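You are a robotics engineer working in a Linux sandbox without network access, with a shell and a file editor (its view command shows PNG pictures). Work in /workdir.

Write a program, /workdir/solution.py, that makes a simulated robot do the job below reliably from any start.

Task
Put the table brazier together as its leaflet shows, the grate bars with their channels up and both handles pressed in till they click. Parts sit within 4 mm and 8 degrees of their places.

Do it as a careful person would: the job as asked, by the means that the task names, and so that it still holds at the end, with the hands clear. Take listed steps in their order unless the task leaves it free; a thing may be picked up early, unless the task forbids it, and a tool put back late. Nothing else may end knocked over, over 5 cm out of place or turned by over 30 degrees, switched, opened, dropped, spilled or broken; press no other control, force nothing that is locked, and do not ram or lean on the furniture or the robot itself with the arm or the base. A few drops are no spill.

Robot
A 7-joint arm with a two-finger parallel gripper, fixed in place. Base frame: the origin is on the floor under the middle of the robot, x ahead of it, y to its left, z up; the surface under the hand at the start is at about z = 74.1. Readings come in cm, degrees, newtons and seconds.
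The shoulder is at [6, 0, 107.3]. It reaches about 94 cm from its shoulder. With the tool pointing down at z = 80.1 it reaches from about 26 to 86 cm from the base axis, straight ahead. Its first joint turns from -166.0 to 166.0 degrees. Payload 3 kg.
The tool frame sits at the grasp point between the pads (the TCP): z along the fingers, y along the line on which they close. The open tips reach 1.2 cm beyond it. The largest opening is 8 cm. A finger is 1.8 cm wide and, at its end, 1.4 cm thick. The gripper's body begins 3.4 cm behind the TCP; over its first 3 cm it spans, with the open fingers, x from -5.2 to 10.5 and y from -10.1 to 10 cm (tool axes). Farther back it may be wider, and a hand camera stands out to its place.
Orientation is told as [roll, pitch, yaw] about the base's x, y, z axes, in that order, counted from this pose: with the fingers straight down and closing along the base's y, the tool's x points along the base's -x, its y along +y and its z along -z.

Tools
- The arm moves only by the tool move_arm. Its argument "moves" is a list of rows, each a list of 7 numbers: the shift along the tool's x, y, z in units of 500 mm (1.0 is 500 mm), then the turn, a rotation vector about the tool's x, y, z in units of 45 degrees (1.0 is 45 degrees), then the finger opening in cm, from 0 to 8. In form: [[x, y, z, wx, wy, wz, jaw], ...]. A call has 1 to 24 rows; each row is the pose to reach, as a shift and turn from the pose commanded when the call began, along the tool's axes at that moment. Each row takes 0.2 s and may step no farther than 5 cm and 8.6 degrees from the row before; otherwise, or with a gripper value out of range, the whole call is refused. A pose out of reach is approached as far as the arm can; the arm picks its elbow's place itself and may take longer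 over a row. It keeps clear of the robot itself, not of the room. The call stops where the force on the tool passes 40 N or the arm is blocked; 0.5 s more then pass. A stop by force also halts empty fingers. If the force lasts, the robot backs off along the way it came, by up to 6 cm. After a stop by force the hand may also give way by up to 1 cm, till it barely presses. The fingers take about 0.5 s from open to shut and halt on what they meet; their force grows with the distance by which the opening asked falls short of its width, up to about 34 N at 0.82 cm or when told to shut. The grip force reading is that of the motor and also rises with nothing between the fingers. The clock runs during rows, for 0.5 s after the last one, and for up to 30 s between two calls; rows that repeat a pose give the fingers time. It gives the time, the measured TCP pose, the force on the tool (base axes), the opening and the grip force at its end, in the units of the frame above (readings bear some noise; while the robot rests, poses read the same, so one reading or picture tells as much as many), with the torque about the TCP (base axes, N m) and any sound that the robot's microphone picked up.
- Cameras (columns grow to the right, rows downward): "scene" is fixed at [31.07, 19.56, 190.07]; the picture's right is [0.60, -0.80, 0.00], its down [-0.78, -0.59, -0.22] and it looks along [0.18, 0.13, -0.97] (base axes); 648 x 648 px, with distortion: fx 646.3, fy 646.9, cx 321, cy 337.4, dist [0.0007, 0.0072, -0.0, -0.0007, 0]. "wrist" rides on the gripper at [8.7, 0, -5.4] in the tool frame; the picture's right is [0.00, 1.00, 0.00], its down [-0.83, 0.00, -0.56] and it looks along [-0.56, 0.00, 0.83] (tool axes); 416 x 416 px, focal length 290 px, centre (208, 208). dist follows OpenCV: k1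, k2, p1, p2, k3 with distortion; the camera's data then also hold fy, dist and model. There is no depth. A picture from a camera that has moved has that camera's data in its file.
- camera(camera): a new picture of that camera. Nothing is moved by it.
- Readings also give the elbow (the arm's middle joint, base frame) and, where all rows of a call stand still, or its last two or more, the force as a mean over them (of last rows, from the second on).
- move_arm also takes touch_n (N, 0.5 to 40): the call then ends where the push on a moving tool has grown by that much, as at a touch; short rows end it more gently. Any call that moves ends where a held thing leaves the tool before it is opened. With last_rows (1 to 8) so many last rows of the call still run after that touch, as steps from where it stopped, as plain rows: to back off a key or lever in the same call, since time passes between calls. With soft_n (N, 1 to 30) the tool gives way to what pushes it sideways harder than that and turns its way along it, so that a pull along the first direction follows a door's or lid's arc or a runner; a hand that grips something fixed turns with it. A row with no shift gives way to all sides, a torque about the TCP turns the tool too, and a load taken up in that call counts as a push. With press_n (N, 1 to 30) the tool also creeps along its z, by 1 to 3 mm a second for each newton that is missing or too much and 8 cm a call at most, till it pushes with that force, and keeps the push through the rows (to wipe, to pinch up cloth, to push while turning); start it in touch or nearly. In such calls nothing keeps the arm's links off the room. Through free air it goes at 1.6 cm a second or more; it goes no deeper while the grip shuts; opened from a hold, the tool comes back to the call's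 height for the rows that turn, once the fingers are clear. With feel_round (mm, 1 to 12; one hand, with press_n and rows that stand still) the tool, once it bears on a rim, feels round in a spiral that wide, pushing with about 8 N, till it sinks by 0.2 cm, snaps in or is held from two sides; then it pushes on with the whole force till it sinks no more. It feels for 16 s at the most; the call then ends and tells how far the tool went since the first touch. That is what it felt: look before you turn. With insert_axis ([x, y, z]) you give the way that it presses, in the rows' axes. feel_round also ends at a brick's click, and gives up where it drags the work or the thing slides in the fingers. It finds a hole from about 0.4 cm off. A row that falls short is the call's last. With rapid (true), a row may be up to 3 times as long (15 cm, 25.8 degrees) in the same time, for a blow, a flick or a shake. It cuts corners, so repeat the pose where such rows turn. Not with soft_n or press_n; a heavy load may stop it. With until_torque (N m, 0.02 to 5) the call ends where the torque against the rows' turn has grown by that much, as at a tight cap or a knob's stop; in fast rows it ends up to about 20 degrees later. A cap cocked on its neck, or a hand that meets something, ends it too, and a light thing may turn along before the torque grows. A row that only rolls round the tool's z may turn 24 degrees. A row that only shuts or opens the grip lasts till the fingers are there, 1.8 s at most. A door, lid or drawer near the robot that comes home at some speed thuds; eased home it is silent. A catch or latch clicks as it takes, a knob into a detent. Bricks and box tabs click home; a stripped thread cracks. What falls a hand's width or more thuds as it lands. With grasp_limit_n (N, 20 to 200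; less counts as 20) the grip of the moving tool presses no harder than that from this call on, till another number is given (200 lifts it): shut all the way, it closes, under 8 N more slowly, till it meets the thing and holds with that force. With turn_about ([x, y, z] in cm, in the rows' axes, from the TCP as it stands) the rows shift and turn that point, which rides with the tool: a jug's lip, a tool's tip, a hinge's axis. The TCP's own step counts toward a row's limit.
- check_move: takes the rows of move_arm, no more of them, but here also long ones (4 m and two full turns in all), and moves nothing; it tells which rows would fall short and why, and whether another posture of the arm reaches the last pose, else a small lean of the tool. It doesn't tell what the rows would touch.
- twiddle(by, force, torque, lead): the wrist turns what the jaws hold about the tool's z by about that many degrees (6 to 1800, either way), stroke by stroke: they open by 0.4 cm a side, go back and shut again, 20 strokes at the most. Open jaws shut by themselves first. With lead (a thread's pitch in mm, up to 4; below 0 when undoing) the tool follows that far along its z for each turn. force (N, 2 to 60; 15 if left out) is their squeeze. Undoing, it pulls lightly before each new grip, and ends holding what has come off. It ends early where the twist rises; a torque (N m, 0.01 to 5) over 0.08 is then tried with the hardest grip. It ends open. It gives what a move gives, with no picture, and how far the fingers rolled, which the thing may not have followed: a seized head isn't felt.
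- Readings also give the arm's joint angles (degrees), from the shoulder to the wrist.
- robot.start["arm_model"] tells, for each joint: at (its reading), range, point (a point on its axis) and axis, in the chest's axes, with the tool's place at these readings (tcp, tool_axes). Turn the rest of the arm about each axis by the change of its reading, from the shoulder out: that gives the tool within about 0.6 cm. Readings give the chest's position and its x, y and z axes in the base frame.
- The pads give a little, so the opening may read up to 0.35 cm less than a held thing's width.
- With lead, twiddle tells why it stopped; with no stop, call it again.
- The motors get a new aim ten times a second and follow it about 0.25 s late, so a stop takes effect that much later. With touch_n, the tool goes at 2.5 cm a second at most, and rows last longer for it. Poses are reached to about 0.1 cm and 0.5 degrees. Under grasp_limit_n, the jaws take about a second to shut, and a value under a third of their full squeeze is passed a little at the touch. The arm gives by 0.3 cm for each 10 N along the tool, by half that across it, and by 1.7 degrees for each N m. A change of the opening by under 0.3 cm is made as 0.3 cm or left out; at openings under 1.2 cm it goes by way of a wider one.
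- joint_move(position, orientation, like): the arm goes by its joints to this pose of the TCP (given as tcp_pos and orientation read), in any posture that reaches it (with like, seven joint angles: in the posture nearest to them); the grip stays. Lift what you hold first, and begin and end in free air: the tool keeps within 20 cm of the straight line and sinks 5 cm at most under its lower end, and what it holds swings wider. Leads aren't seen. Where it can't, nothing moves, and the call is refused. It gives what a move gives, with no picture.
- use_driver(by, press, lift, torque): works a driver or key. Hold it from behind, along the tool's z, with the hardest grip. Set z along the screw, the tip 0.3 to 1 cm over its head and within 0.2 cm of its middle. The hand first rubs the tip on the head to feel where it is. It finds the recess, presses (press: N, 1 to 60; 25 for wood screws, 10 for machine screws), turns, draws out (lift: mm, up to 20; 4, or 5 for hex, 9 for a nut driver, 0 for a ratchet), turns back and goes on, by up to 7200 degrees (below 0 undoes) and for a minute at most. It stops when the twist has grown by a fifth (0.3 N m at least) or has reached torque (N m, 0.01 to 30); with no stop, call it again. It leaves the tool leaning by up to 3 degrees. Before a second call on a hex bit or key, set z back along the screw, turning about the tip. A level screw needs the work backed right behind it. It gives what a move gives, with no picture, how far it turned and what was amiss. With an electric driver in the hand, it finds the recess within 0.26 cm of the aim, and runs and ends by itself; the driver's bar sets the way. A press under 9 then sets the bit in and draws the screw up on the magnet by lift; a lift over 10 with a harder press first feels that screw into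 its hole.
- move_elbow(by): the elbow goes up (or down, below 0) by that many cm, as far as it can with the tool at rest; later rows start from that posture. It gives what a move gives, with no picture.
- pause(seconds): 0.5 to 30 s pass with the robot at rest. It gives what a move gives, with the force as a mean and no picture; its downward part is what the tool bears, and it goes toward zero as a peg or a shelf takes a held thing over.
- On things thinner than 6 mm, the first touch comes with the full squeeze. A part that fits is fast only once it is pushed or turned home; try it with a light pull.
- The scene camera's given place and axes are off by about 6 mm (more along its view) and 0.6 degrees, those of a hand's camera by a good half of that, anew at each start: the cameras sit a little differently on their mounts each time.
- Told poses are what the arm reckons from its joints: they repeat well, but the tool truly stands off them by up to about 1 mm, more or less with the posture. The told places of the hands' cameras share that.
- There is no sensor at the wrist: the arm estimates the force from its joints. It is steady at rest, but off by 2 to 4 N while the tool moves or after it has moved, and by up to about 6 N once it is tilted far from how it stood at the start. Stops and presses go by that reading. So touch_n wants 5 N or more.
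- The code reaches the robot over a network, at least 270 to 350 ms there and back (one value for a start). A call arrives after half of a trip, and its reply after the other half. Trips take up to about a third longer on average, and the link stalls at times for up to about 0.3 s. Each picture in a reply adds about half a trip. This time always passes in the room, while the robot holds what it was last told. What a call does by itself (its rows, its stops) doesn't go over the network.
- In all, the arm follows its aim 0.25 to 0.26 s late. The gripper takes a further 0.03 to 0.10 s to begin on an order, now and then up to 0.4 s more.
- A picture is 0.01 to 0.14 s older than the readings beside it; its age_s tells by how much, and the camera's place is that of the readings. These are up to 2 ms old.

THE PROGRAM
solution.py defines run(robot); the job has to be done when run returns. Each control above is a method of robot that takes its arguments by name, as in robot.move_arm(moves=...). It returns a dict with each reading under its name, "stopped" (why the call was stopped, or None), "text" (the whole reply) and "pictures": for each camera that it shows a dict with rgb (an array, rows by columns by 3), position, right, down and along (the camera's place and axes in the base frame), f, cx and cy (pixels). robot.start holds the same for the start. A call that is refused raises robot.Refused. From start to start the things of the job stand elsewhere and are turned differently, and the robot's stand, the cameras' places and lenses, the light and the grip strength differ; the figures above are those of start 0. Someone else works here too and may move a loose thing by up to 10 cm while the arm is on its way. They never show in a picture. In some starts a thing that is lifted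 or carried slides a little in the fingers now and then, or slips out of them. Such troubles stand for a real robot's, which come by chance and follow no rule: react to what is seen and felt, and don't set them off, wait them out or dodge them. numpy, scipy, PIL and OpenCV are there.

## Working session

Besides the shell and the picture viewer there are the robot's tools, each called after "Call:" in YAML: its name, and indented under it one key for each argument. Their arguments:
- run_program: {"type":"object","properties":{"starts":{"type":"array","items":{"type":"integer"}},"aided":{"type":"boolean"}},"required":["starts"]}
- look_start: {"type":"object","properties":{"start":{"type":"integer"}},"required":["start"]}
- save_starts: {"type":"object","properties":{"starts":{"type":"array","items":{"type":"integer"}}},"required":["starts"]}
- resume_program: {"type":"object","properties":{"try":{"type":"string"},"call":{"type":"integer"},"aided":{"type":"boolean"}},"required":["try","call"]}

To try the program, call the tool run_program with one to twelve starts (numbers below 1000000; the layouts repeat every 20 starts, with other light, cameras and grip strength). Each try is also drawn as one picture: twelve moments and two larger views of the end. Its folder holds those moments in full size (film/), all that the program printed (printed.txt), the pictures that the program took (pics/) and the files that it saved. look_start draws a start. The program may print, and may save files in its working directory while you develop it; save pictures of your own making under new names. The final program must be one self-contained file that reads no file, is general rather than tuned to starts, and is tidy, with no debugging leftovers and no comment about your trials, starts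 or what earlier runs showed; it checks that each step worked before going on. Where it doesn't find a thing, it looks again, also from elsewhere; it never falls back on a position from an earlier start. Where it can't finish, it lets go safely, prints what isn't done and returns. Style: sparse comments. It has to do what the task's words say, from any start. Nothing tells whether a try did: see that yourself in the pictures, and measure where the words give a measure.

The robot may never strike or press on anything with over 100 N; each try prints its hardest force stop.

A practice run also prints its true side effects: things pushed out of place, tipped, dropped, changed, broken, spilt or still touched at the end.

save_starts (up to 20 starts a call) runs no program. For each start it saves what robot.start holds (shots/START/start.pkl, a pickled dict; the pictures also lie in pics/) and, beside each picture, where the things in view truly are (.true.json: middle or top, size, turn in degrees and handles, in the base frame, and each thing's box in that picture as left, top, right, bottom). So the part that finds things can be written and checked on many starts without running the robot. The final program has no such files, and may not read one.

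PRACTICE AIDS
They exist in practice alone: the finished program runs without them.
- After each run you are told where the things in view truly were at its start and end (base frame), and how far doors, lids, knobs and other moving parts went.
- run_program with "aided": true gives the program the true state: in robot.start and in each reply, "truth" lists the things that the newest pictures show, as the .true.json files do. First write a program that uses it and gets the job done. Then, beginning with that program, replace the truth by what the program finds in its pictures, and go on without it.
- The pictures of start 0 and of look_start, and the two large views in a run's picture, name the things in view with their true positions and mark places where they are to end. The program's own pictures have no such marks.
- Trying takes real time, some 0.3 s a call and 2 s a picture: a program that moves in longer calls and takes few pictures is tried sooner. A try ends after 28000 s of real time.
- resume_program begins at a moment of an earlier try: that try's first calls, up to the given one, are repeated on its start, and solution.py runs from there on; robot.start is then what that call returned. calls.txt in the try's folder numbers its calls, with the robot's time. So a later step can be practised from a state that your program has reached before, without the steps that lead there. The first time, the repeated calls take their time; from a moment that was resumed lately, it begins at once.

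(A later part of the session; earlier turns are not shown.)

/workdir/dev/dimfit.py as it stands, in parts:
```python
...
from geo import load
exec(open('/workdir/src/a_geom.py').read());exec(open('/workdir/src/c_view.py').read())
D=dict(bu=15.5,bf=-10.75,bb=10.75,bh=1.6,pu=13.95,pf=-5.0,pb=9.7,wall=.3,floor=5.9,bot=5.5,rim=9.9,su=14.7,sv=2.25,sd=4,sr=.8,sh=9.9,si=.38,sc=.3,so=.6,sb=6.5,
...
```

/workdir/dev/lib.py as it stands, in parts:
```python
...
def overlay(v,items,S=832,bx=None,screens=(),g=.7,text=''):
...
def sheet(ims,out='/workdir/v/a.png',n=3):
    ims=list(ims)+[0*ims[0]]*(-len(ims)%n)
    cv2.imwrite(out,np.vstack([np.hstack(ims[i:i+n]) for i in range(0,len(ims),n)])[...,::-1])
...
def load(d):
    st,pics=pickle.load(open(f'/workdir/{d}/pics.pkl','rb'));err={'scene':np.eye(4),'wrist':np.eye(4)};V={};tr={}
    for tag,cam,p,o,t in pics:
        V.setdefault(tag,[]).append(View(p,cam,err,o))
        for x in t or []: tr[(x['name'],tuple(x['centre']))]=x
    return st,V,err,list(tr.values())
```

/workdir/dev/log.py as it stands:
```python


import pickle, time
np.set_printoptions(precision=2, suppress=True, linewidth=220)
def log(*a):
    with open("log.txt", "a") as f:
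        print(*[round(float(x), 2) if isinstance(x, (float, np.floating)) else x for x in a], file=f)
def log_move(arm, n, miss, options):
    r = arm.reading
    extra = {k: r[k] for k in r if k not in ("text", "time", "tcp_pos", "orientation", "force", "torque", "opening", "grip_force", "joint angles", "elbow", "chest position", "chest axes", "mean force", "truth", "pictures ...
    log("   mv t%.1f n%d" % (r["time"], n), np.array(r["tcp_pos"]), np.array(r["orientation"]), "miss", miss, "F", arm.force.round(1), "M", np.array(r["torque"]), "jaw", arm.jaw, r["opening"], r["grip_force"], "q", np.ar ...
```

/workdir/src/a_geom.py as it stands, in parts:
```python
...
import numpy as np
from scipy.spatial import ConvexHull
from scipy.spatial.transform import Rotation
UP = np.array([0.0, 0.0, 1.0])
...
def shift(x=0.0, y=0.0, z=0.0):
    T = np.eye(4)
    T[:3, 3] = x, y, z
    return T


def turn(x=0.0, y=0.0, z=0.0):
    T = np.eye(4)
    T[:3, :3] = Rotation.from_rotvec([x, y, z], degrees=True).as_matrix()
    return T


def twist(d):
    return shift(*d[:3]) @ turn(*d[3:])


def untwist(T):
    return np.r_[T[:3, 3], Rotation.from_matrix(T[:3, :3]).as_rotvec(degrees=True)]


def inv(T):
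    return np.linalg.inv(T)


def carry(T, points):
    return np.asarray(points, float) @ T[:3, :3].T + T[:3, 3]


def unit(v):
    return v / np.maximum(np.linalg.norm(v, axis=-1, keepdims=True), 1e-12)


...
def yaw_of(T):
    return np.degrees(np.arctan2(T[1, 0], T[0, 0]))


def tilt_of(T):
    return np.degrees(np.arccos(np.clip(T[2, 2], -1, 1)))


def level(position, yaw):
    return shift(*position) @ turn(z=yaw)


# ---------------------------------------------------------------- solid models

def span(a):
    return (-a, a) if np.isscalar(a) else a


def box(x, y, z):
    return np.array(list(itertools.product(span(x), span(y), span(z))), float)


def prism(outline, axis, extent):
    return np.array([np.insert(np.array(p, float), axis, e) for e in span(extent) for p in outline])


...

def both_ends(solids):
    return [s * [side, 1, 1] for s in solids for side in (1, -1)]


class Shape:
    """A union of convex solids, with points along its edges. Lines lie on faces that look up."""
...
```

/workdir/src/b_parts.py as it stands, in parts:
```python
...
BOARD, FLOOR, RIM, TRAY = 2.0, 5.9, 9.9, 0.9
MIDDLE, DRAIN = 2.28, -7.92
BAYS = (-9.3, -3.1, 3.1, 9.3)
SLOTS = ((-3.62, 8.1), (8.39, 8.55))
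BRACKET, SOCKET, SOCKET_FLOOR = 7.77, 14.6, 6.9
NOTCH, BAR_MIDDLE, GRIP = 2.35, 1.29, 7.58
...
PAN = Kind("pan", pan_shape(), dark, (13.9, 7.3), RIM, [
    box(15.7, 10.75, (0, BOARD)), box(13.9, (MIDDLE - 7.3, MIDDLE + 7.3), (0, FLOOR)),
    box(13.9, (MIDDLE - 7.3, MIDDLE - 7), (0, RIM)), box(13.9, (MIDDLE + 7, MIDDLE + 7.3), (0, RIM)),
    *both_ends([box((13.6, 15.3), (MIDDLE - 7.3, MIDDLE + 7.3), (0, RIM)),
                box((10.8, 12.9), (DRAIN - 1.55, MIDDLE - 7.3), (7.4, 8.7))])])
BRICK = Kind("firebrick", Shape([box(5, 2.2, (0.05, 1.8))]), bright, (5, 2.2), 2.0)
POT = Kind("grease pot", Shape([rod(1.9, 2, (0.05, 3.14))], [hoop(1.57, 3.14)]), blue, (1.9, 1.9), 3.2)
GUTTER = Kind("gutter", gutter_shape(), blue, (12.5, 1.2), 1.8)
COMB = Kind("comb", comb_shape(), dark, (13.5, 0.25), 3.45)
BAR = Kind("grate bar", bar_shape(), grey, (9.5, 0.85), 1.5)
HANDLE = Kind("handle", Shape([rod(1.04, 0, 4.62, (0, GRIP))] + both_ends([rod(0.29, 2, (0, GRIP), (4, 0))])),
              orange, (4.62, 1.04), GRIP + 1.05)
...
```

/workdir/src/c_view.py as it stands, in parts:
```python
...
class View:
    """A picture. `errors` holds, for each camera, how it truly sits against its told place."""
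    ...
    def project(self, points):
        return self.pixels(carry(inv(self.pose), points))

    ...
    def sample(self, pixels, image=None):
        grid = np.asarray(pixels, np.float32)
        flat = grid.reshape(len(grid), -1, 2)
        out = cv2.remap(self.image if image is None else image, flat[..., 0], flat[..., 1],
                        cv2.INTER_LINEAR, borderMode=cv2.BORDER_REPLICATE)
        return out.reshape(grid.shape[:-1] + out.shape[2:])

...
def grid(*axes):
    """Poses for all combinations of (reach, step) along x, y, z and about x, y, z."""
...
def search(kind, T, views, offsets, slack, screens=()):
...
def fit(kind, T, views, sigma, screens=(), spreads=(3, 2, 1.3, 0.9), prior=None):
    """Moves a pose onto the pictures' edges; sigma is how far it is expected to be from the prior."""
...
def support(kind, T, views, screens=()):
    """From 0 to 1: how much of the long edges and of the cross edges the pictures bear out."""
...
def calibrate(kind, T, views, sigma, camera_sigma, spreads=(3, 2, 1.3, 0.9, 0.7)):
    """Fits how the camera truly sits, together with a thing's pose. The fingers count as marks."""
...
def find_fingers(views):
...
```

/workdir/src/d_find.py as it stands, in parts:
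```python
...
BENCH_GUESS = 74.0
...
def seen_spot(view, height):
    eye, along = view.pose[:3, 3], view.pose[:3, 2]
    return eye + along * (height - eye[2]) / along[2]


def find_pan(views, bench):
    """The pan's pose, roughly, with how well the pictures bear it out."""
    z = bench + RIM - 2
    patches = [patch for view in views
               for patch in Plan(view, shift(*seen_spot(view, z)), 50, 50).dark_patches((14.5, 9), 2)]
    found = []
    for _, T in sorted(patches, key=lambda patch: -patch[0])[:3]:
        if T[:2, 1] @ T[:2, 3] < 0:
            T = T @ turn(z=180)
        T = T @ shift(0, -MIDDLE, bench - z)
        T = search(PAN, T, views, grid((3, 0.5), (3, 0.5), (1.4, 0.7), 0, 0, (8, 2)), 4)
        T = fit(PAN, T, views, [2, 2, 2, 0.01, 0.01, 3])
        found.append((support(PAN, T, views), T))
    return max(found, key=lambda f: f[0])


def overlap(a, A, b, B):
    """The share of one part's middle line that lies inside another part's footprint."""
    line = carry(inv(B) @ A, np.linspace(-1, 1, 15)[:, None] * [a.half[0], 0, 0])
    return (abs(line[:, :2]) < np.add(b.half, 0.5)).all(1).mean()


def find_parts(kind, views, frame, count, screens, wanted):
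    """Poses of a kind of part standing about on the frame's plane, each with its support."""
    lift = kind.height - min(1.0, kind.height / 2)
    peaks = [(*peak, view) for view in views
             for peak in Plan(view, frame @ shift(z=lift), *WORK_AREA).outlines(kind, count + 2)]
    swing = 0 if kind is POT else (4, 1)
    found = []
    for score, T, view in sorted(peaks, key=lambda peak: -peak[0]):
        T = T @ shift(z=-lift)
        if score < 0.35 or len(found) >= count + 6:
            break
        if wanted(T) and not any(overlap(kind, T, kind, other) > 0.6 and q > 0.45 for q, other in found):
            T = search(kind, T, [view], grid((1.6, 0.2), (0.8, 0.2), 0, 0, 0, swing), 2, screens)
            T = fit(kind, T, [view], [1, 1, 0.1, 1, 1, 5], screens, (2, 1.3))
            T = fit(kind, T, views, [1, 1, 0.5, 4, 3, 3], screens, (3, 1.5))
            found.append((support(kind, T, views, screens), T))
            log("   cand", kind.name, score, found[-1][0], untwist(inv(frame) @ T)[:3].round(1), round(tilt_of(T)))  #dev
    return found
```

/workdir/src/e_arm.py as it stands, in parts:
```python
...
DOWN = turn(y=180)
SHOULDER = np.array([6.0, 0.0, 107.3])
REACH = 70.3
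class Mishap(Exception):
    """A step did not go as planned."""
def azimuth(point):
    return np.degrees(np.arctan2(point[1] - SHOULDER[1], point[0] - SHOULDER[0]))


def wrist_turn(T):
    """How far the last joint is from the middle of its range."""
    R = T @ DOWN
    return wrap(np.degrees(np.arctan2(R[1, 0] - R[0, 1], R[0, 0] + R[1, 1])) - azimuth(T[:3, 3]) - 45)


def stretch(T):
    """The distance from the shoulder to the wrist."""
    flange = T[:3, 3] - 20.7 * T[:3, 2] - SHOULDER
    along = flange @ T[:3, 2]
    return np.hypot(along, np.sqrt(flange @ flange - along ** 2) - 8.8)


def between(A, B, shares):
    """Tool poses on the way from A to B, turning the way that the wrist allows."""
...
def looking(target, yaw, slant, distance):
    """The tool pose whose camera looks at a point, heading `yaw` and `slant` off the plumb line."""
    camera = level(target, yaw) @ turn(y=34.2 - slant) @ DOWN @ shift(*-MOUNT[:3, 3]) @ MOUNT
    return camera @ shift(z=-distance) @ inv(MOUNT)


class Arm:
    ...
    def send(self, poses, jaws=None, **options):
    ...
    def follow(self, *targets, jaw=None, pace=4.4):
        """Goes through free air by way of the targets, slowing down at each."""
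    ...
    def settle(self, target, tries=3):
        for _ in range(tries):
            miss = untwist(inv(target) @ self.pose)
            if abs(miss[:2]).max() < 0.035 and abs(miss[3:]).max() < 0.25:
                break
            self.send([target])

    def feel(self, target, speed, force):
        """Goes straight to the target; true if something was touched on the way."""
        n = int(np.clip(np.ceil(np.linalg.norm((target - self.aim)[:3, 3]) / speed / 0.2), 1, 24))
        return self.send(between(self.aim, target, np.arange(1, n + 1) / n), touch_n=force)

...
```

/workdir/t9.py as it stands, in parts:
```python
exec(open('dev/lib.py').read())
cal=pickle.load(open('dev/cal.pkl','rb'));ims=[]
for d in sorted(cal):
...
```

View /workdir/v/a.png

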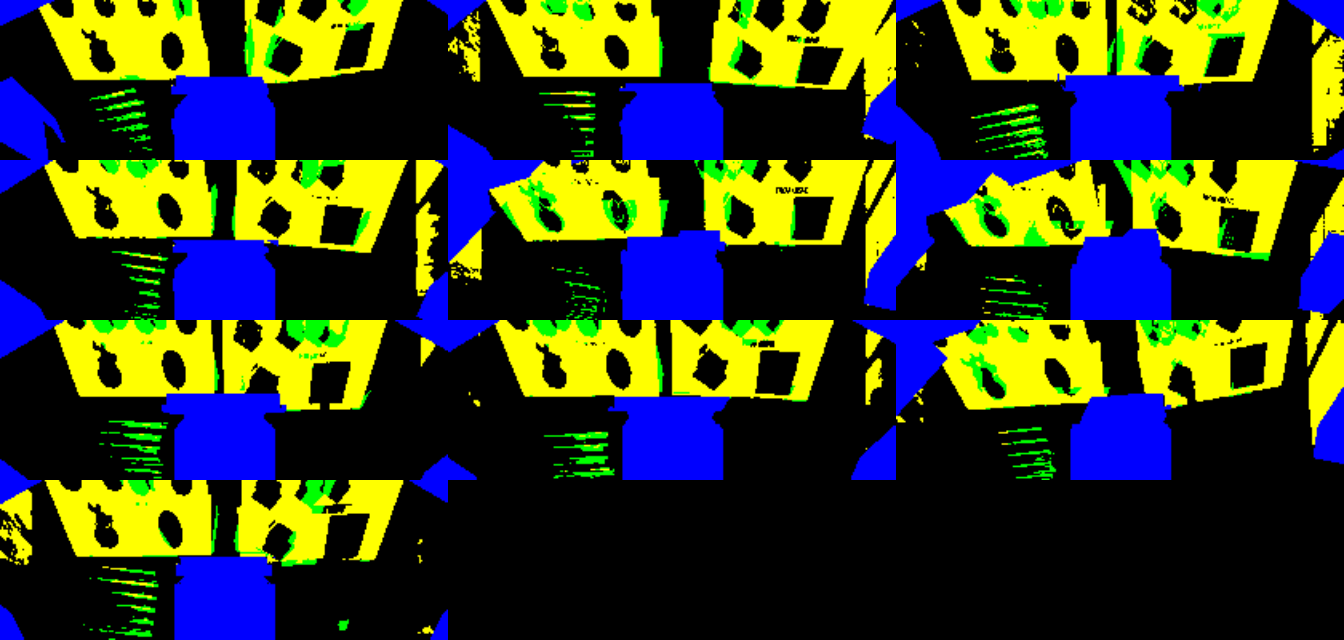

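```bash
cd /workdir && python3 - <<'E'
p='src/a_geom.py';s=open(p).read()
s=s.replace("from scipy.spatial import ConvexHull","from scipy.ndimage import grey_erosion, grey_opening\nfrom scipy.spatial import ConvexHull")
s=s.replace('''def level(position, yaw):
    return shift(*position) @ turn(z=yaw)
''','''def level(position, yaw):
    return shift(*position) @ turn(z=yaw)


def above(T, height):
    return shift(z=height) @ T


def rolled(angle, height):
    return shift(z=height) @ turn(x=angle) @ shift(z=-height)
''')
s=s.replace('''def both_ends(''','''def skin(outline, axis, extent, step):
    """Points all over the sides of a prism."""
    loop = np.array(outline + outline[:1], float)
    rim = np.vstack([np.linspace(a, b, int(np.linalg.norm(b - a) / step) + 1, endpoint=False)
                     for a, b in zip(loop, loop[1:])])
    layers = np.linspace(-extent, extent, int(2 * extent / step) + 2)
    return np.vstack([np.insert(rim, axis, e, axis=1) for e in layers])


def both_ends(''')
open(p,'w').write(s)
E
cat >> src/d_find.py <<'E'


def find_leaflets(views, pan):
    """For each x of the pan's frame, the y at which the white cards behind the work begin."""
    x, y = np.arange(-70, 70, 0.5), np.arange(10, 45, 0.5)
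    X, Y = np.meshgrid(x, y)
    points, votes = carry(pan, np.dstack([X, Y, 0 * X])), 0
    for view in views:
        r, _, b = np.moveaxis(view.sample(view.project(points)) / np.median(view.image, axis=(0, 1)), 2, 0)
        seen = view.clear(points.reshape(-1, 3), [(PAN.shape, pan)]).reshape(X.shape)
        votes = votes + seen * np.where((b > 1.7) & (b > 1.2 * r), 1, -1)
    white = cv2.morphologyEx((votes > 0).astype(np.uint8), cv2.MORPH_OPEN, np.ones((4, 8)))
    front = np.where(white.any(0), y[white.argmax(0)], 30)
    return x, grey_erosion(grey_opening(front, 70), 7)
E
cat > src/f_plan.py <<'E'


# ---------------------------------------------------------------- planning

CEILING = 22.0  # the highest TCP over the bench that keeps the wrist under the shelf

FINGER_SKIN = skin([(0, 1.2), (1.44, 1.2), (1.5, -0.5), (2.6, -2.2), (2.6, -3.4), (0.9, -3.4), (0.8, -0.6),
                    (0, -0.5)], 0, 0.9, 0.3)
BODY_SKIN = np.vstack([skin([(2, -3.4), (3.2, -10), (-3.2, -10), (-2, -3.4)], 1, 10.2, 0.8),
                       skin([(-2, -4.7), (-2, -9), (-5.2, -9), (-5.2, -4.7)], 1, 1.8, 0.7),
                       skin([(9.6, -4.4), (11, -6.7), (8.6, -9), (3, -10), (7, -6.2)], 1, 2, 0.7)])


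class Handling:
    """How a kind is held: fingertip height, spots along it, play of the open jaws, depth of its seat."""

    def __init__(self, tip, spots, play, depth):
        self.tip, self.spots, self.play, self.depth = tip, spots, play, depth


HANDLING = {BRICK: Handling(1.0, (0, 1.5, -1.5, 3, -3), 1.2, 1.4),
            POT: Handling(1.9, (0,), 1.2, 0.9),
            GUTTER: Handling(0.8, (-4.6, 0, 4.6, -7, 7), 0.9, 1.1),
            COMB: Handling(2.05, (-1.5, 1.5, -4.5, 4.5), 1.2, 1.9),
            BAR: Handling(0.7, (-2, -3.8, 0, 3.8, -8.1, 8.1), 0.26, 1.3),
            HANDLE: Handling(6.63, (0,), 1.2, 3.3)}


class Part:
    def __init__(self, kind, pose):
        self.kind, self.pose, self.place = kind, pose, None


class Place:
    def __init__(self, name, kind, pose):
        self.name, self.kind, self.pose = name, kind, pose


def places():
    """Where the parts belong in the pan's frame, in the leaflet's order."""
    (front, low), (back, high) = SLOTS
    slope = (high - low) / (back - front)
    bar = level([0, BAR_MIDDLE, low + NOTCH + slope * (BAR_MIDDLE - front)], 90) @ turn(y=-np.degrees(slope))
    steps = [(BRICK, [level([BAYS[i], MIDDLE, FLOOR], 90) for i in (0, 3, 1, 2)]),
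             (POT, [level([0, DRAIN, BOARD], 90)]),
             (GUTTER, [shift(0, DRAIN, BRACKET)]),
             (COMB, [shift(0, y, z) for y, z in SLOTS[::-1]]),
             (BAR, [shift(x) @ bar for x in range(12, -13, -3)]),
             (HANDLE, [level([x, MIDDLE, SOCKET_FLOOR], 90) for x in (-SOCKET, SOCKET)])]
    return [Place(f"{kind.name} {i + 1}" if len(poses) > 1 else kind.name, kind, T)
            for kind, poses in steps for i, T in enumerate(poses)]


def twins(kind, T):
    """The poses in which a part looks the same."""
    return [T @ turn(z=a) for a in range(0, 360, 15 if kind is POT else 180)]


def grip_at(kind, spot, pitch):
    """The tool's pose in the part's frame."""
    a = np.radians(pitch)
    return shift(spot, 0, HANDLING[kind].tip + 1.2 * np.cos(a) + 0.4 * abs(np.sin(a))) @ turn(y=pitch) @ DOWN


def finger_points(opening):
    one = FINGER_SKIN + [0, opening / 2, 0]
    return np.vstack([one, one * [1, -1, 1]])


class Bench:
    """What is known to stand on the bench."""

    def __init__(self, pan, leaflets):
        self.frame, self.leaflets = pan, leaflets
        self.pan, self.parts = Part(PAN, pan), []

    def others(self, part):
        return [p for p in [self.pan] + self.parts if p is not part]

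    def screens(self, part):
        return [(p.kind.shape, p.pose) for p in self.others(part)
                if np.linalg.norm((p.pose - part.pose)[:2, 3]) < p.kind.half[0] + part.kind.half[0] + 8]

    def before_leaflets(self, points):
        x, y, z = carry(inv(self.frame), points).T
        return 0.94 * (np.interp(x, *self.leaflets) - y) + 0.34 * z

    def distances(self, points, part=None):
        """From each point to the nearest thing but the part."""
        gaps = np.minimum(points[:, 2] - self.frame[2, 3] - TRAY + 0.3, self.before_leaflets(points))
        for other in self.others(part):
            local = carry(inv(other.pose), points)
            for middle, half in other.kind.blocks:
                out = abs(local - middle) - half
                worst = out.max(1)
                near = worst < gaps
                gaps[near] = np.minimum(gaps[near], np.minimum(worst[near], 0)
                                        + np.linalg.norm(np.maximum(out[near], 0), axis=1))
        return gaps

    def room(self, tool, opening, part=None):
        """The clearance of the fingers, and that of the rest of the hand and wrist."""
        flange = tool[:3, 3] - 20.7 * tool[:3, 2]
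        side = unit(np.cross(tool[:3, 2], flange - SHOULDER))
        wrist = flange + 8.8 * np.cross(tool[:3, 2], side)
        balls = [tool[:3, 3] - d * tool[:3, 2] for d in (13, 17, 21)] + [wrist + d * side for d in (-6, 0, 6)]
        fingers = finger_points(opening)
        gaps = self.distances(np.vstack([carry(tool, np.vstack([fingers, BODY_SKIN])), balls]), part)
        gaps[-6:] -= [5.5] * 3 + [6.5] * 3
        return gaps[:len(fingers)].min(), gaps[len(fingers):].min()

    def effort(self, tool, opening, part, way=UP, limit=np.inf):
        """How awkward it is to bring the hand to this pose along the way; infinite if it can't be done."""
        far, twisted = max(stretch(tool), stretch(shift(*2 * way) @ tool)), abs(wrist_turn(tool))
        cost = tilt_of(tool @ DOWN) / 10 + max(0, far - 67.5) ** 2 / 3 + max(0, twisted - 70) / 30
        if far > REACH or twisted > 145 or cost >= limit:
            return np.inf
        fingers = body = np.inf
        for lift in (0, 1, 2.5, 4.5, 7):
            pose = above(shift(*min(lift, 2.5) * way) @ tool, max(0, lift - 2.5))
            fingers, body = np.minimum((fingers, body), self.room(pose, opening, part))
            if fingers < -0.4 or body < 0.3:
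                return np.inf
        return cost + 10 * max(0, 0.3 - fingers) + 30 * max(0, -fingers) + 3 * max(0, 1 - body)

    def picks(self, part, grip):
        """Ways to take a part with this grip: extra cost, tool pose, opening and way in."""
        kind, handling = part.kind, HANDLING[part.kind]
        waist = (handling.tip + kind.height) / 2
        for T in twins(kind, part.pose):
            upright = -np.degrees(np.arctan2(T[2, 1], T[2, 2]))
            for roll in [0] * int(abs(upright) > 6) + [upright + lean for lean in (0, 7, -7, 13, -13, 18, -18)]:
                frame = T @ rolled(roll, waist)
                askew = abs(np.sin(np.radians(roll))) * (kind is not HANDLE) * (abs(roll) > 5)
                for play in {handling.play, min(handling.play, 0.4)}:
                    opening = 2 * kind.half[1] + play + askew * (kind.height - handling.tip)
                    low = carry(frame @ grip, finger_points(opening))[:, 2].min() - self.frame[2, 3]
                    lift = max(0, TRAY + 0.1 - low)
                    yield (8 * askew + 4 * lift + handling.play - play,
                           above(frame @ grip, lift), opening, unit(np.cross(np.cross(frame[:3, 1], UP), frame[:3, 1])))

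    def puts(self, part, goal, grip):
        """Ways to set a part down: extra cost, tool pose, opening and way in."""
        kind = part.kind
        for T in twins(kind, goal):
            for roll in (0, 3, -3, 5, -5) if kind is BRICK else (0,):
                edge = kind.half[1] * abs(np.sin(np.radians(roll)))
                yield abs(roll) / 4, T @ shift(z=edge) @ turn(x=roll) @ grip, 2 * kind.half[1] + 0.1, UP

    def easiest(self, ways, part, limit=np.inf):
        best = None
        for extra, *way in sorted(ways, key=lambda w: w[0] + abs(wrist_turn(w[1])) / 100):
            cost = extra + self.effort(*way[:2], part, way[2], limit - extra)
            if cost < limit:
                limit, best = cost, way
        return (limit, best) if best else (np.inf, None)

    def plan(self, part, goal):
        """The grip with which a part is best taken and, given a goal, set down there."""
        best = np.inf, None
        for pitch in (0, -6, 6, -12, 12, -20, 20, 28, 36):
            for rank, spot in enumerate(HANDLING[part.kind].spots):
                grip, cost = grip_at(part.kind, spot, pitch), 0.6 * rank
                cost += self.easiest(self.picks(part, grip), part, best[0] - cost)[0]
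                if goal is not None and cost < best[0]:
                    cost += self.easiest(self.puts(part, goal, grip), part, best[0] - cost)[0]
                if cost < best[0]:
                    best = cost, grip
        return best
E
cat > src/g_job.py <<'E'


# ---------------------------------------------------------------- the job

KIT = {BRICK: 4, POT: 1, GUTTER: 1, COMB: 2, BAR: 9, HANDLE: 2}
STANDING = {BAR: 2.1}


class Job:
    def __init__(self, robot):
        self.robot, self.arm = robot, Arm(robot)
        self.errors = {"scene": np.eye(4), "wrist": np.eye(4)}
        self.places = places()
        self.bench = self.held = self.hold = None

    # -- looking

    def look(self):
        picture = self.robot.camera(camera="wrist")["pictures"]["wrist"]
        return View(picture, "wrist", self.errors, self.arm.opening)

    def look_from(self, pose):
        if self.bench:
            self.travel(self.within_reach(pose), 8)
        else:
            self.arm.follow(pose, jaw=8)
        return self.look()

    def within_reach(self, pose):
        for _ in range(40):
            if stretch(pose) > REACH - 1.5:
                pose = shift(*unit(SHOULDER[:2] - pose[:2, 3])) @ pose
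            elif min(self.bench.room(pose, 8)) < 1 and pose[2, 3] < self.bench.frame[2, 3] + CEILING - 1:
                pose = above(pose, 1)
            else:
                break
        return pose

    def overview(self, heading, offsets=(30, 0, -30)):
        side = 1 if azimuth(self.arm.pose[:3, 3]) > heading else -1
        headings = [heading + side * a for a in offsets]
        targets = [carry(level([*SHOULDER[:2], BENCH_GUESS], a), [55, 0, 0]) for a in headings]
        return [self.look_from(looking(target, a, 28, 50)) for target, a in zip(targets, headings)]

    def prepare(self):
        scene = View(self.robot.start["pictures"]["scene"], "scene", self.errors)
        heading = azimuth(seen_spot(scene, BENCH_GUESS))
        for offsets in ((30, 0, -30), (-45, -15, 15, 45), (70, 55, -55, -70)):
            wide = self.overview(heading, offsets)
            find_fingers(wide)
            quality, pan = find_pan(wide, BENCH_GUESS)
            log("pan", quality, untwist(pan))  #dev
            if quality > 0.38:
                break
        else:
            raise Mishap("the pan was not found")
        self.bench = Bench(pan, find_leaflets(wide, pan))
        side = np.sign(carry(inv(pan), self.arm.pose[:3, 3])[0])
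        stations = [((32 * side, -8, 0), 0, 10, 30), ((7 * side, 0, 7), 0, 25, 22), ((7, 0, 7), -65, 25, 22),
                    ((0, -17, 0), 0, 12, 30), ((-7 * side, 0, 7), 0, 25, 22), ((-32 * side, -8, 0), 0, 10, 30),
                    ((-30 * side, -7, 0), 90, 20, 30), ((-7, 0, 7), 90, 35, 22), ((7, 0, 7), 90, 5, 22),
                    ((30 * side, -7, 0), 90, 20, 30)]
        close, survey = [], []
        for target, yaw, slant, distance in stations:
            view = self.look_from(looking(carry(pan, target), yaw_of(pan) + 90 + yaw, slant, distance))
            (close if target[2] else survey).append(view)
        standing = [1, 1, 1, 0.01, 0.01, 2]
        pan = fit(PAN, pan, wide + close, standing, spreads=(5, 3))
        pan = calibrate(PAN, pan, wide + close, standing, [0.5] * 6)
        log("calibrated", untwist(self.errors["wrist"]), untwist(pan), support(PAN, pan, close))  #dev
        self.bench = Bench(pan, find_leaflets(wide, pan))
        self.take_stock(KIT, wide + survey)

    def take_stock(self, kinds, views):
        """Adds the parts of these kinds that the pictures show and that aren't known yet."""
        bench, found = self.bench, []

        def wanted(T):
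            beside = (abs((inv(bench.pan.pose) @ T)[:2, 3]) > (15.7, 11.5)).any()
            return beside and bench.before_leaflets(T[:3, 3]) > 1

        for kind in kinds:
            frame = above(bench.frame, STANDING.get(kind, TRAY))
            screens = [(PAN.shape, bench.pan.pose)]
            found += [(q, kind, T) for q, T in find_parts(kind, views, frame, KIT[kind], screens, wanted)]
        for quality, kind, T in sorted(found, key=lambda f: -f[0]):
            taken = any(max(overlap(kind, T, p.kind, p.pose), overlap(p.kind, p.pose, kind, T)) > 0.3
                        for p in bench.parts)
            if quality > 0.22 and not taken and sum(p.kind is kind for p in bench.parts) < KIT[kind]:
                bench.parts.append(Part(kind, T))
                log("stock", kind.name, quality, untwist(inv(bench.frame) @ T)[:3], tilt_of(T))  #dev

    def refit(self, part, views, sigma=(1, 1, 0.5, 5, 3, 3)):
        screens = self.bench.screens(part)
        before = part.pose  #dev
        T = search(part.kind, part.pose, views, grid((0.8, 0.1), (0.4, 0.05), (0.2, 0.1)), 3, screens)
        part.pose = fit(part.kind, T, views, sigma, screens, (4, 2.5, 1.5, 1))
        quality = support(part.kind, part.pose, views[-1:], screens)
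        log_fit("refit", part, before, views, screens)  #dev
        return quality

    # -- moving

    def travel(self, target, jaw=None):
        """Goes to the target no higher than it takes to clear everything."""
        arm, bench = self.arm, self.bench
        jaw = arm.jaw if jaw is None else jaw
        openings = {arm.opening} if self.held or abs(jaw - arm.opening) < 0.5 else {arm.opening, jaw}
        top = bench.frame[2, 3] + CEILING

        def free(T):
            gaps = [min(bench.room(T, opening, self.held)) for opening in openings]
            if self.held:
                gaps.append(bench.distances(carry(T @ self.hold, self.held.kind.shape.points), self.held).min())
            return min(gaps) > 1.0

        change = untwist(inv(arm.aim) @ target)
        shares = np.linspace(0, 1, int(np.linalg.norm(change[:3]) / 2 + np.linalg.norm(change[3:]) / 10) + 3)
        for height in [*np.arange(min(arm.aim[2, 3], target[2, 3]), top, 1.5), top]:
            start, end = (above(T, max(0, height - T[2, 3])) for T in (arm.aim, target))
            if all(free(T) for T in between(start, end, shares)):
                break
        start = above(start, min(0, top - start[2, 3]))
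        if jaw != arm.jaw and start[2, 3] > arm.aim[2, 3]:
            arm.follow(start)
        way = [T for T, other in ((start, arm.aim), (end, target)) if abs(T[2, 3] - other[2, 3]) > 0.2]
        arm.follow(*way, target, jaw=jaw)

    # -- taking

    def pick(self, part, goal):
        arm, bench, kind = self.arm, self.bench, part.kind
        cost, grip = bench.plan(part, goal)
        if grip is None:
            raise Mishap(f"no way to take the {kind.name}")
        tool, opening, way = bench.easiest(bench.picks(part, grip), part)[1]
        log("plan", cost, untwist(grip @ DOWN), "lean", tilt_of(tool @ DOWN), "wrist", wrist_turn(tool), stretch(tool), opening, np.array(bench.room(tool, opening, part)))  #dev
        heading = level(part.pose[:3, 3], yaw_of(tool @ DOWN))
        aside = -4 * np.sign(heading[:2, 1] @ heading[:2, 3])
        views = [self.look_from(heading @ shift(min(0, 6 - kind.half[0]), aside, kind.height + 8) @ DOWN)]
        if self.refit(part, views) < 0.3:
            raise Mishap(f"the {kind.name} is not where it was")
        clear = kind.height - HANDLING[kind].tip + 0.5
        for again in (True, False):
            found = bench.easiest(bench.picks(part, grip), part)[1]
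            if found is None:
                raise Mishap(f"no way to take the {kind.name}")
            tool, opening, way = found
            if again:
                self.travel(shift(*(clear + 1.5) * way) @ tool, max(opening, 4))
                views.append(self.look())
                if self.refit(part, views) < 0.25:
                    raise Mishap(f"the {kind.name} is not where it was")
        near = shift(*clear * way) @ tool
        if abs(untwist(inv(arm.aim) @ near)[3:]).max() > 8:
            self.travel(above(near, 1.5))
        arm.follow(near, jaw=opening)
        arm.settle(near)
        if arm.feel(tool, 2.0, 7) and arm.pose[2, 3] > tool[2, 3] + 0.25:
            arm.follow(near)
            raise Mishap(f"a finger met something beside the {kind.name}")
        arm.grip(0)
        if abs(arm.opening + 0.12 - 2 * kind.half[1]) > 0.3:
            arm.grip(opening)
            arm.follow(near)
            raise Mishap(f"the {kind.name} is not properly between the fingers")
        self.held, self.hold = part, self.squared(kind, inv(arm.pose) @ part.pose)
        arm.follow(above(arm.aim, 3), pace=1.0)

    @staticmethod
    def squared(kind, hold):
        """A part's pose in the tool's frame once the pads lie flat on it, its x away from the camera."""
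        waist = (HANDLING[kind].tip + kind.height) / 2
        x, _, z = carry(hold, [0, 0, waist])
        up = (DOWN @ hold)[:3, 2]
        roll = -np.degrees(np.arcsin(up[1])) * (kind is HANDLE)
        return shift(x, 0, z) @ DOWN @ turn(y=np.degrees(np.arctan2(up[0], up[2]))) @ turn(x=roll) @ shift(z=-waist)

    # -- putting

    def check_hold(self):
        """Finds the held part and the pan in one picture."""
        bench, part, view = self.bench, self.held, self.look()
        before = part.pose = view.tool @ self.hold
        sigma = [0.5, 0.03, 0.1, 5 if part.kind is HANDLE else 0.5, 3, 0.3]
        part.pose = fit(part.kind, part.pose, [view], sigma, (), (6, 4, 2.5, 1.5))
        log_fit("hold", part, before, [view], ())  #dev
        self.hold = inv(view.tool) @ part.pose
        screens = bench.screens(bench.pan)
        before = bench.pan.pose  #dev
        bench.pan.pose = fit(PAN, bench.pan.pose, [view], [0.03, 0.03, 0.001, 0.001, 0.001, 0.05], screens, (2, 1.3))
        log_fit("pan", bench.pan, before, [view], screens)  #dev

    def put(self, place):
        arm, bench, part = self.arm, self.bench, self.held
        kind, depth = part.kind, HANDLING[part.kind].depth
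        goal = bench.pan.pose @ place.pose
        found = bench.easiest(bench.puts(part, goal, inv(self.hold)), part)[1]
        if found is None:
            raise Mishap(f"no way to set down the {kind.name}")
        seat = inv(bench.pan.pose) @ found[0] @ self.hold
        log("put", untwist(inv(place.pose) @ seat), np.array(bench.room(*found[:2], part)), stretch(found[0]), wrist_turn(found[0]))  #dev
        self.travel(above(found[0], depth + 1.2))
        for nudge in ((0, 0), (0.12, 0), (-0.12, 0), (0, 0.12), (0, -0.12)):
            self.check_hold()
            tool = bench.pan.pose @ seat @ shift(*nudge) @ inv(self.hold)
            near = above(tool, depth + 0.3)
            arm.follow(near)
            arm.settle(near)
            arm.feel(above(tool, -0.2), 1.2, 6)
            high = arm.pose[2, 3] - tool[2, 3]
            log("seated", high, arm.force)  #dev
            if high < (1.5 if kind is HANDLE else 0.3):
                break
            arm.follow(above(near, 0.5), pace=1.0)
        else:
            raise Mishap(f"the {kind.name} does not go in")
        part.pose, self.held = bench.pan.pose @ place.pose, None
        arm.send([above(arm.pose, 0.03)])
        arm.grip(2 * kind.half[1] + {BAR: 0.15, BRICK: 0.25}.get(kind, 0.4))
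        arm.follow(above(arm.aim, 2.5), pace=0.6)

    def check_place(self, part, place):
        kind, goal = part.kind, self.bench.pan.pose @ place.pose
        heading = level(goal[:3, 3], yaw_of(self.arm.aim @ DOWN))
        aside = -3 * np.sign(heading[:2, 1] @ heading[:2, 3]) * (kind in (COMB, HANDLE))
        view = self.look_from(heading @ shift(min(0, 7 - kind.half[0]), aside, kind.height + 6) @ DOWN)
        quality = self.refit(part, [view], (1, 1, 0.3, 5, 3, 3))
        off = untwist(inv(goal) @ part.pose)
        log("placed", place.name, quality, off)  #dev
        part.place = place

    def press(self, part):
        arm = self.arm
        tool = level(carry(part.pose, [0, 0, HANDLE.height + 1.2]), yaw_of(arm.aim @ DOWN)) @ DOWN
        self.travel(above(tool, 2), 0.0)
        arm.feel(above(tool, -1), 1.2, 6)
        for _ in range(10):
            arm.send([above(arm.aim, -0.1), above(arm.aim, -0.2)], press_n=30)
            log(arm.reading["text"])  #dev
            if arm.force[2] > 27:
                break
        arm.follow(above(tool, 3), pace=1.0)

    def fill(self, place):
        bench = self.bench
        log("=====", place.name)  #dev
        loose = [p for p in bench.parts if p.kind is place.kind and not p.place]
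        part = min(loose, key=lambda p: np.linalg.norm(p.pose[:2, 3] - SHOULDER[:2]))
        self.pick(part, bench.pan.pose @ place.pose)
        self.put(place)
        if place.kind is HANDLE:
            self.press(part)
        self.check_place(part, place)


def run(robot):
    robot = Spy(robot)  #dev
    job = Job(robot)
    job.prepare()
    for place in job.places:
        job.fill(place)
        log_truth(job)  #dev
E
cat >> dev/log.py <<'E'
SPY = {}
class Spy:
    def __init__(s, robot):
        s.r = robot; s.start = robot.start; s.Refused = robot.Refused; s.n = 0; s.truth = robot.start.get("truth"); SPY["spy"] = s; s.last = None
    def __getattr__(s, name):
        def call(**k):
            s.n += 1
            r = getattr(s.r, name)(**k)
            if r.get("truth"): s.truth = r["truth"]
            for c, p in (r.get("pictures") or {}).items(): SPY[tuple(np.round(p["position"], 2))] = s.n
            return r
        return call
def number(v): return SPY.get(tuple(np.round(v.told[:3, 3], 2)), 0)
def log_fit(tag, part, before, views, screens):
    spy = SPY["spy"]; c = carry(part.pose, [0, 0, part.kind.height / 2])
    tr = [t for t in spy.truth or [] if part.kind.name.split()[-1] in t["name"]]
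    t = min(tr, key=lambda t: np.linalg.norm(c - t["centre"])) if tr else None
    log(" #%d" % spy.n, tag, part.kind.name, "moved", untwist(inv(before) @ part.pose), "support", np.array([support(part.kind, part.pose, [v], screens) for v in views]),
        *(("err", part.pose[:3, :3].T @ (c - t["centre"]), "tilt", tilt_of(part.pose), t["tilt"]) if t else ()))
    with open("fits.pkl", "ab") as f:
        names = {id(k.shape): k.name for k in (PAN, *KIT)}
        pickle.dump(dict(n=spy.n, tag=tag, kind=part.kind.name, before=before, pose=part.pose, views=[(number(v), v.opening) for v in views], errors=dict(views[0].errors), screens=[(names[id(s)], T) for s, T in screens], truth=t), f)
def log_truth(job):
    tr = SPY["spy"].truth
    if tr:
        P = inv(job.bench.pan.pose)
        log("TRUTH", *["%s%s t%d" % (t["name"].split()[-1], carry(P, t["centre"]), t["tilt"]) for t in tr if abs(carry(P, t["centre"])[0]) < 16 and abs(carry(P, t["centre"])[1]) < 11])
E
sed -i 's|log("   mv t%.1f n%d" % (r\["time"\], n)|log("   mv#%d t%.1f n%d" % (SPY["spy"].n, r["time"], n)|' dev/log.py
python3 - <<'E'
p='/workdir/src/d_find.py';s=open(p).read()
s=s.replace("and q > 0.45 for","and q > 0.3 for").replace("found.append((support(kind, T, views, screens), T))\n            log","found.append((score * support(kind, T, views, screens), T))\n            log").replace("each with its support","each with how clear it is")
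open(p,'w').write(s)
E
cat > t11.py <<'E'
exec(open('dev/lib.py').read())
import os
cal=pickle.load(open('dev/cal.pkl','rb'))
def log(*a): pass
stock=pickle.load(open('dev/stock.pkl','rb')) if os.path.exists('dev/stock.pkl') else {}
K={k.name:k for k in KIT}
for d in sorted(cal):
    if sys.argv[1:] and d.split('start')[1] not in sys.argv[1:]: continue
    st,V,err,tr=load(d);T,e=cal[d];err.update(e);t0=time.time()
    j=Job.__new__(Job);b=j.bench=Bench(T,find_leaflets(V['over'],T))
    if d not in stock:
        j.take_stock(KIT,V['over']+V['survey']);stock[d]=[(p.kind.name,p.pose) for p in b.parts];pickle.dump(stock,open('dev/stock.pkl','wb'))
    b.parts=[Part(K[n],P) for n,P in stock[d]]
    print(d,len(b.parts))
    for pl in places():
        loose=[p for p in b.parts if p.kind is pl.kind and not p.place]
        if not loose: print('   missing',pl.name);continue
        part=min(loose,key=lambda p:np.linalg.norm(p.pose[:2,3]-SHOULDER[:2]));t0=time.time()
        c,g=b.plan(part,T@pl.pose)
        if g is None: print('   ',pl.name,'NONE',b.plan(part,None)[0])
        else:
            c1,(tool,o,w)=b.easiest(b.picks(part,g),part);c2,(t2,o2,_)=b.easiest(b.puts(part,T@pl.pose,g),part)
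            if c1>4 or sys.argv[1:]: print('   ',pl.name,'%.1f+%.1f'%(c1,c2),'spot %.1f pitch %.0f'%tuple(untwist(g@DOWN)[[0,4]]),'roll %.0f wr %.0f st %.1f'%(np.degrees(np.arcsin(tool[2,1])),wrist_turn(tool),stretch(tool)),np.array(b.room(tool,o,part)),'| roll %.0f wr %.0f st %.1f'%(np.degrees(np.arcsin(t2[2,1])),wrist_turn(t2),stretch(t2)),np.array(b.room(t2,o2,part)),'%.1fs'%(time.time()-t0))
        part.pose=T@pl.pose;part.place=pl
E
python3 t11.py 6
```

```text
runs/008_start6 19
    firebrick 1 0.3+1.8 spot 0.0 pitch -0 roll 0 wr 76 st 46.0 [1.24 3.75] | roll 5 wr -71 st 65.0 [0.35 2.18] 0.7s
    firebrick 2 0.7+1.7 spot 0.0 pitch -0 roll -7 wr 59 st 51.2 [0.44 4.02] | roll -5 wr -57 st 60.1 [0.35 2.18] 0.8s
    firebrick 3 0.4+0.2 spot 0.0 pitch -0 roll -0 wr 57 st 60.4 [0.26 3.08] | roll 0 wr -67 st 63.3 [0.28 1.63] 0.2s
    firebrick 4 0.5+0.2 spot 0.0 pitch -0 roll -0 wr 37 st 67.8 [1.24 1.57] | roll 0 wr -62 st 61.3 [0.28 1.63] 0.2s
    grease pot 0.2+2.6 spot 0.0 pitch -0 roll -0 wr -34 st 43.6 [2.27 0.93] | roll -0 wr 112 st 53.2 [1.9 0.6] 1.2s
    gutter 0.5+1.3 spot -4.6 pitch -0 roll 0 wr 21 st 37.0 [0.45 1.79] | roll 0 wr 26 st 51.0 [0.17 3.27] 0.6s
    comb 1 1.4+0.0 spot -1.5 pitch -0 roll -7 wr 20 st 39.8 [1.15 1.09] | roll 0 wr 28 st 67.4 [0.7 5.3] 0.4s
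    comb 2 5.2+0.5 spot -1.5 pitch -0 roll -18 wr 22 st 40.6 [1.78 0.61] | roll 0 wr 25 st 56.0 [0.25 3.16] 1.6s
    grate bar 1 4.6+0.2 spot -2.0 pitch -0 roll -7 wr 2 st 56.9 [-0.02  4.14] | roll 0 wr -56 st 55.2 [1.32 4.26] 3.8s
    grate bar 2 1.6+11.6 spot -2.0 pitch -0 roll -0 wr 4 st 61.0 [0.14 3.8 ] | roll 0 wr -58 st 55.8 [-0.21  3.8 ] 4.1s
    grate bar 3 2.2+11.6 spot -2.0 pitch -0 roll -0 wr 6 st 63.5 [0.08 3.74] | roll 0 wr -61 st 56.6 [-0.21  3.8 ] 4.1s
    grate bar 4 0.8+11.6 spot -2.0 pitch -0 roll 0 wr 7 st 66.2 [0.22 2.83] | roll 0 wr -63 st 57.4 [-0.21  3.8 ] 2.6s
    grate bar 5 3.3+11.6 spot -2.0 pitch -0 roll 0 wr 9 st 69.0 [0.05 1.77] | roll 0 wr -66 st 58.4 [-0.21  3.8 ] 2.5s
    grate bar 6 10.5+11.6 spot -2.0 pitch -0 roll -18 wr 11 st 67.1 [-0.07  1.53] | roll 0 wr -68 st 59.6 [-0.21  3.8 ] 1.6s
    grate bar 7 7.8+12.2 spot -2.0 pitch -6 roll -18 wr 13 st 68.9 [0.14 1.12] | roll 0 wr -70 st 58.9 [-0.21  3.61] 0.9s
    grate bar 8 8.7+13.7 spot -2.0 pitch -20 roll -18 wr 16 st 70.1 [0.78 0.45] | roll 0 wr -72 st 56.7 [-0.21  2.98] 0.2s
    grate bar 9 NONE inf
    handle 1 0.7+0.4 spot 0.0 pitch -0 roll 7 wr -41 st 52.8 [5.29 2.1 ] | roll 0 wr -75 st 68.2 [1.32 5.88] 0.2s
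    handle 2 0.7+0.0 spot 0.0 pitch -0 roll 7 wr -42 st 64.2 [4.57 1.12] | roll 0 wr -53 st 58.5 [1.32 5.88] 0.1s
```

```bash
cd /workdir && cat > t12.py <<'E'
exec(open('dev/lib.py').read())
from PIL import Image
def pic(d,n,err,opening=8):
    j=json.load(open(f'{d}/pics/{n:03d}_wrist.json'));j['rgb']=np.array(Image.open(f'{d}/pics/{n:03d}_wrist.png').convert('RGB'));return View(j,'wrist',err,opening)
print(open('runs/004_start2/pics/086_wrist.json').read())
err={'wrist':twist([-0.15,0.14,-0.85,0,0,0])};d='runs/004_start2'
V={n:pic(d,n,err) for n in(6,11,16,21,36,41,46,51,66,71,76,81,86,91,96,101)}
P=level([66.3,18.7,74],-83);vs=[V[n] for n in(6,11,16,21,36,41,46,51)]
P=fit(PAN,P,vs,[1,1,1,.01,.01,2],spreads=(5,3));P=calibrate(PAN,P,vs,[1,1,1,.01,.01,2],[.5]*6);print(untwist(err['wrist']),untwist(P))
C=fit(COMB,level([46.9,15.9,74.9],-86),[V[n] for n in(76,81,86,66)],[1,1,1,3,3,3],spreads=(5,3,2,1));print(untwist(C))
B=fit(BAR,level([40.8,49,76.1],91),[V[n] for n in(91,96,101)],[1,1,1,3,3,3],spreads=(5,3,2,1));print(untwist(B))
blk=Shape(both_ends([box((8.3,10.3),(s*.3,s*.9),(0,1.0)) for s in(1,-1)]),step=.15)
rail=Shape(both_ends([box((5.4,6.6),(s*1.3,s*2.1),(-1.2,.6)) for s in(1,-1)]),step=.15)
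sheet([overlay(V[81],[(COMB.shape,C),(blk,C,(255,0,0))],520,(130,100,160),g=.5),overlay(V[86],[(COMB.shape,C),(blk,C,(255,0,0))],520,(130,110,160),g=.5),overlay(V[66],[(COMB.shape,C),(blk,C,(255,0,0))],520,(170,220,100),g=.5),
overlay(V[91],[(BAR.shape,B),(rail,B,(255,0,0))],520,(220,130,196),g=.5),overlay(V[96],[(BAR.shape,B),(rail,B,(255,0,0))],520,(220,130,196),g=.5),overlay(V[101],[(BAR.shape,B),(rail,B,(255,0,0))],520,(80,80,256),g=.5)])
E
python3 t12.py
```

```text
{"position": [46.67, 21.49, 89.75], "right": [-0.9929, -0.1189, -0.0042], "down": [-0.1103, 0.9071, 0.4062], "along": [-0.0445, 0.4038, -0.9138], "f": 289.5, "cx": 208.0, "cy": 208.0, "age_s": 0.097}
[-0.15  0.14 -0.88  0.19 -0.27 -0.06] [ 66.29  18.75  73.99  -0.    -0.   -82.92]
[ 46.86  15.95  74.94   0.39  -0.25 -85.87]
[40.78 48.99 76.1  -0.2  -0.19 91.19]
```

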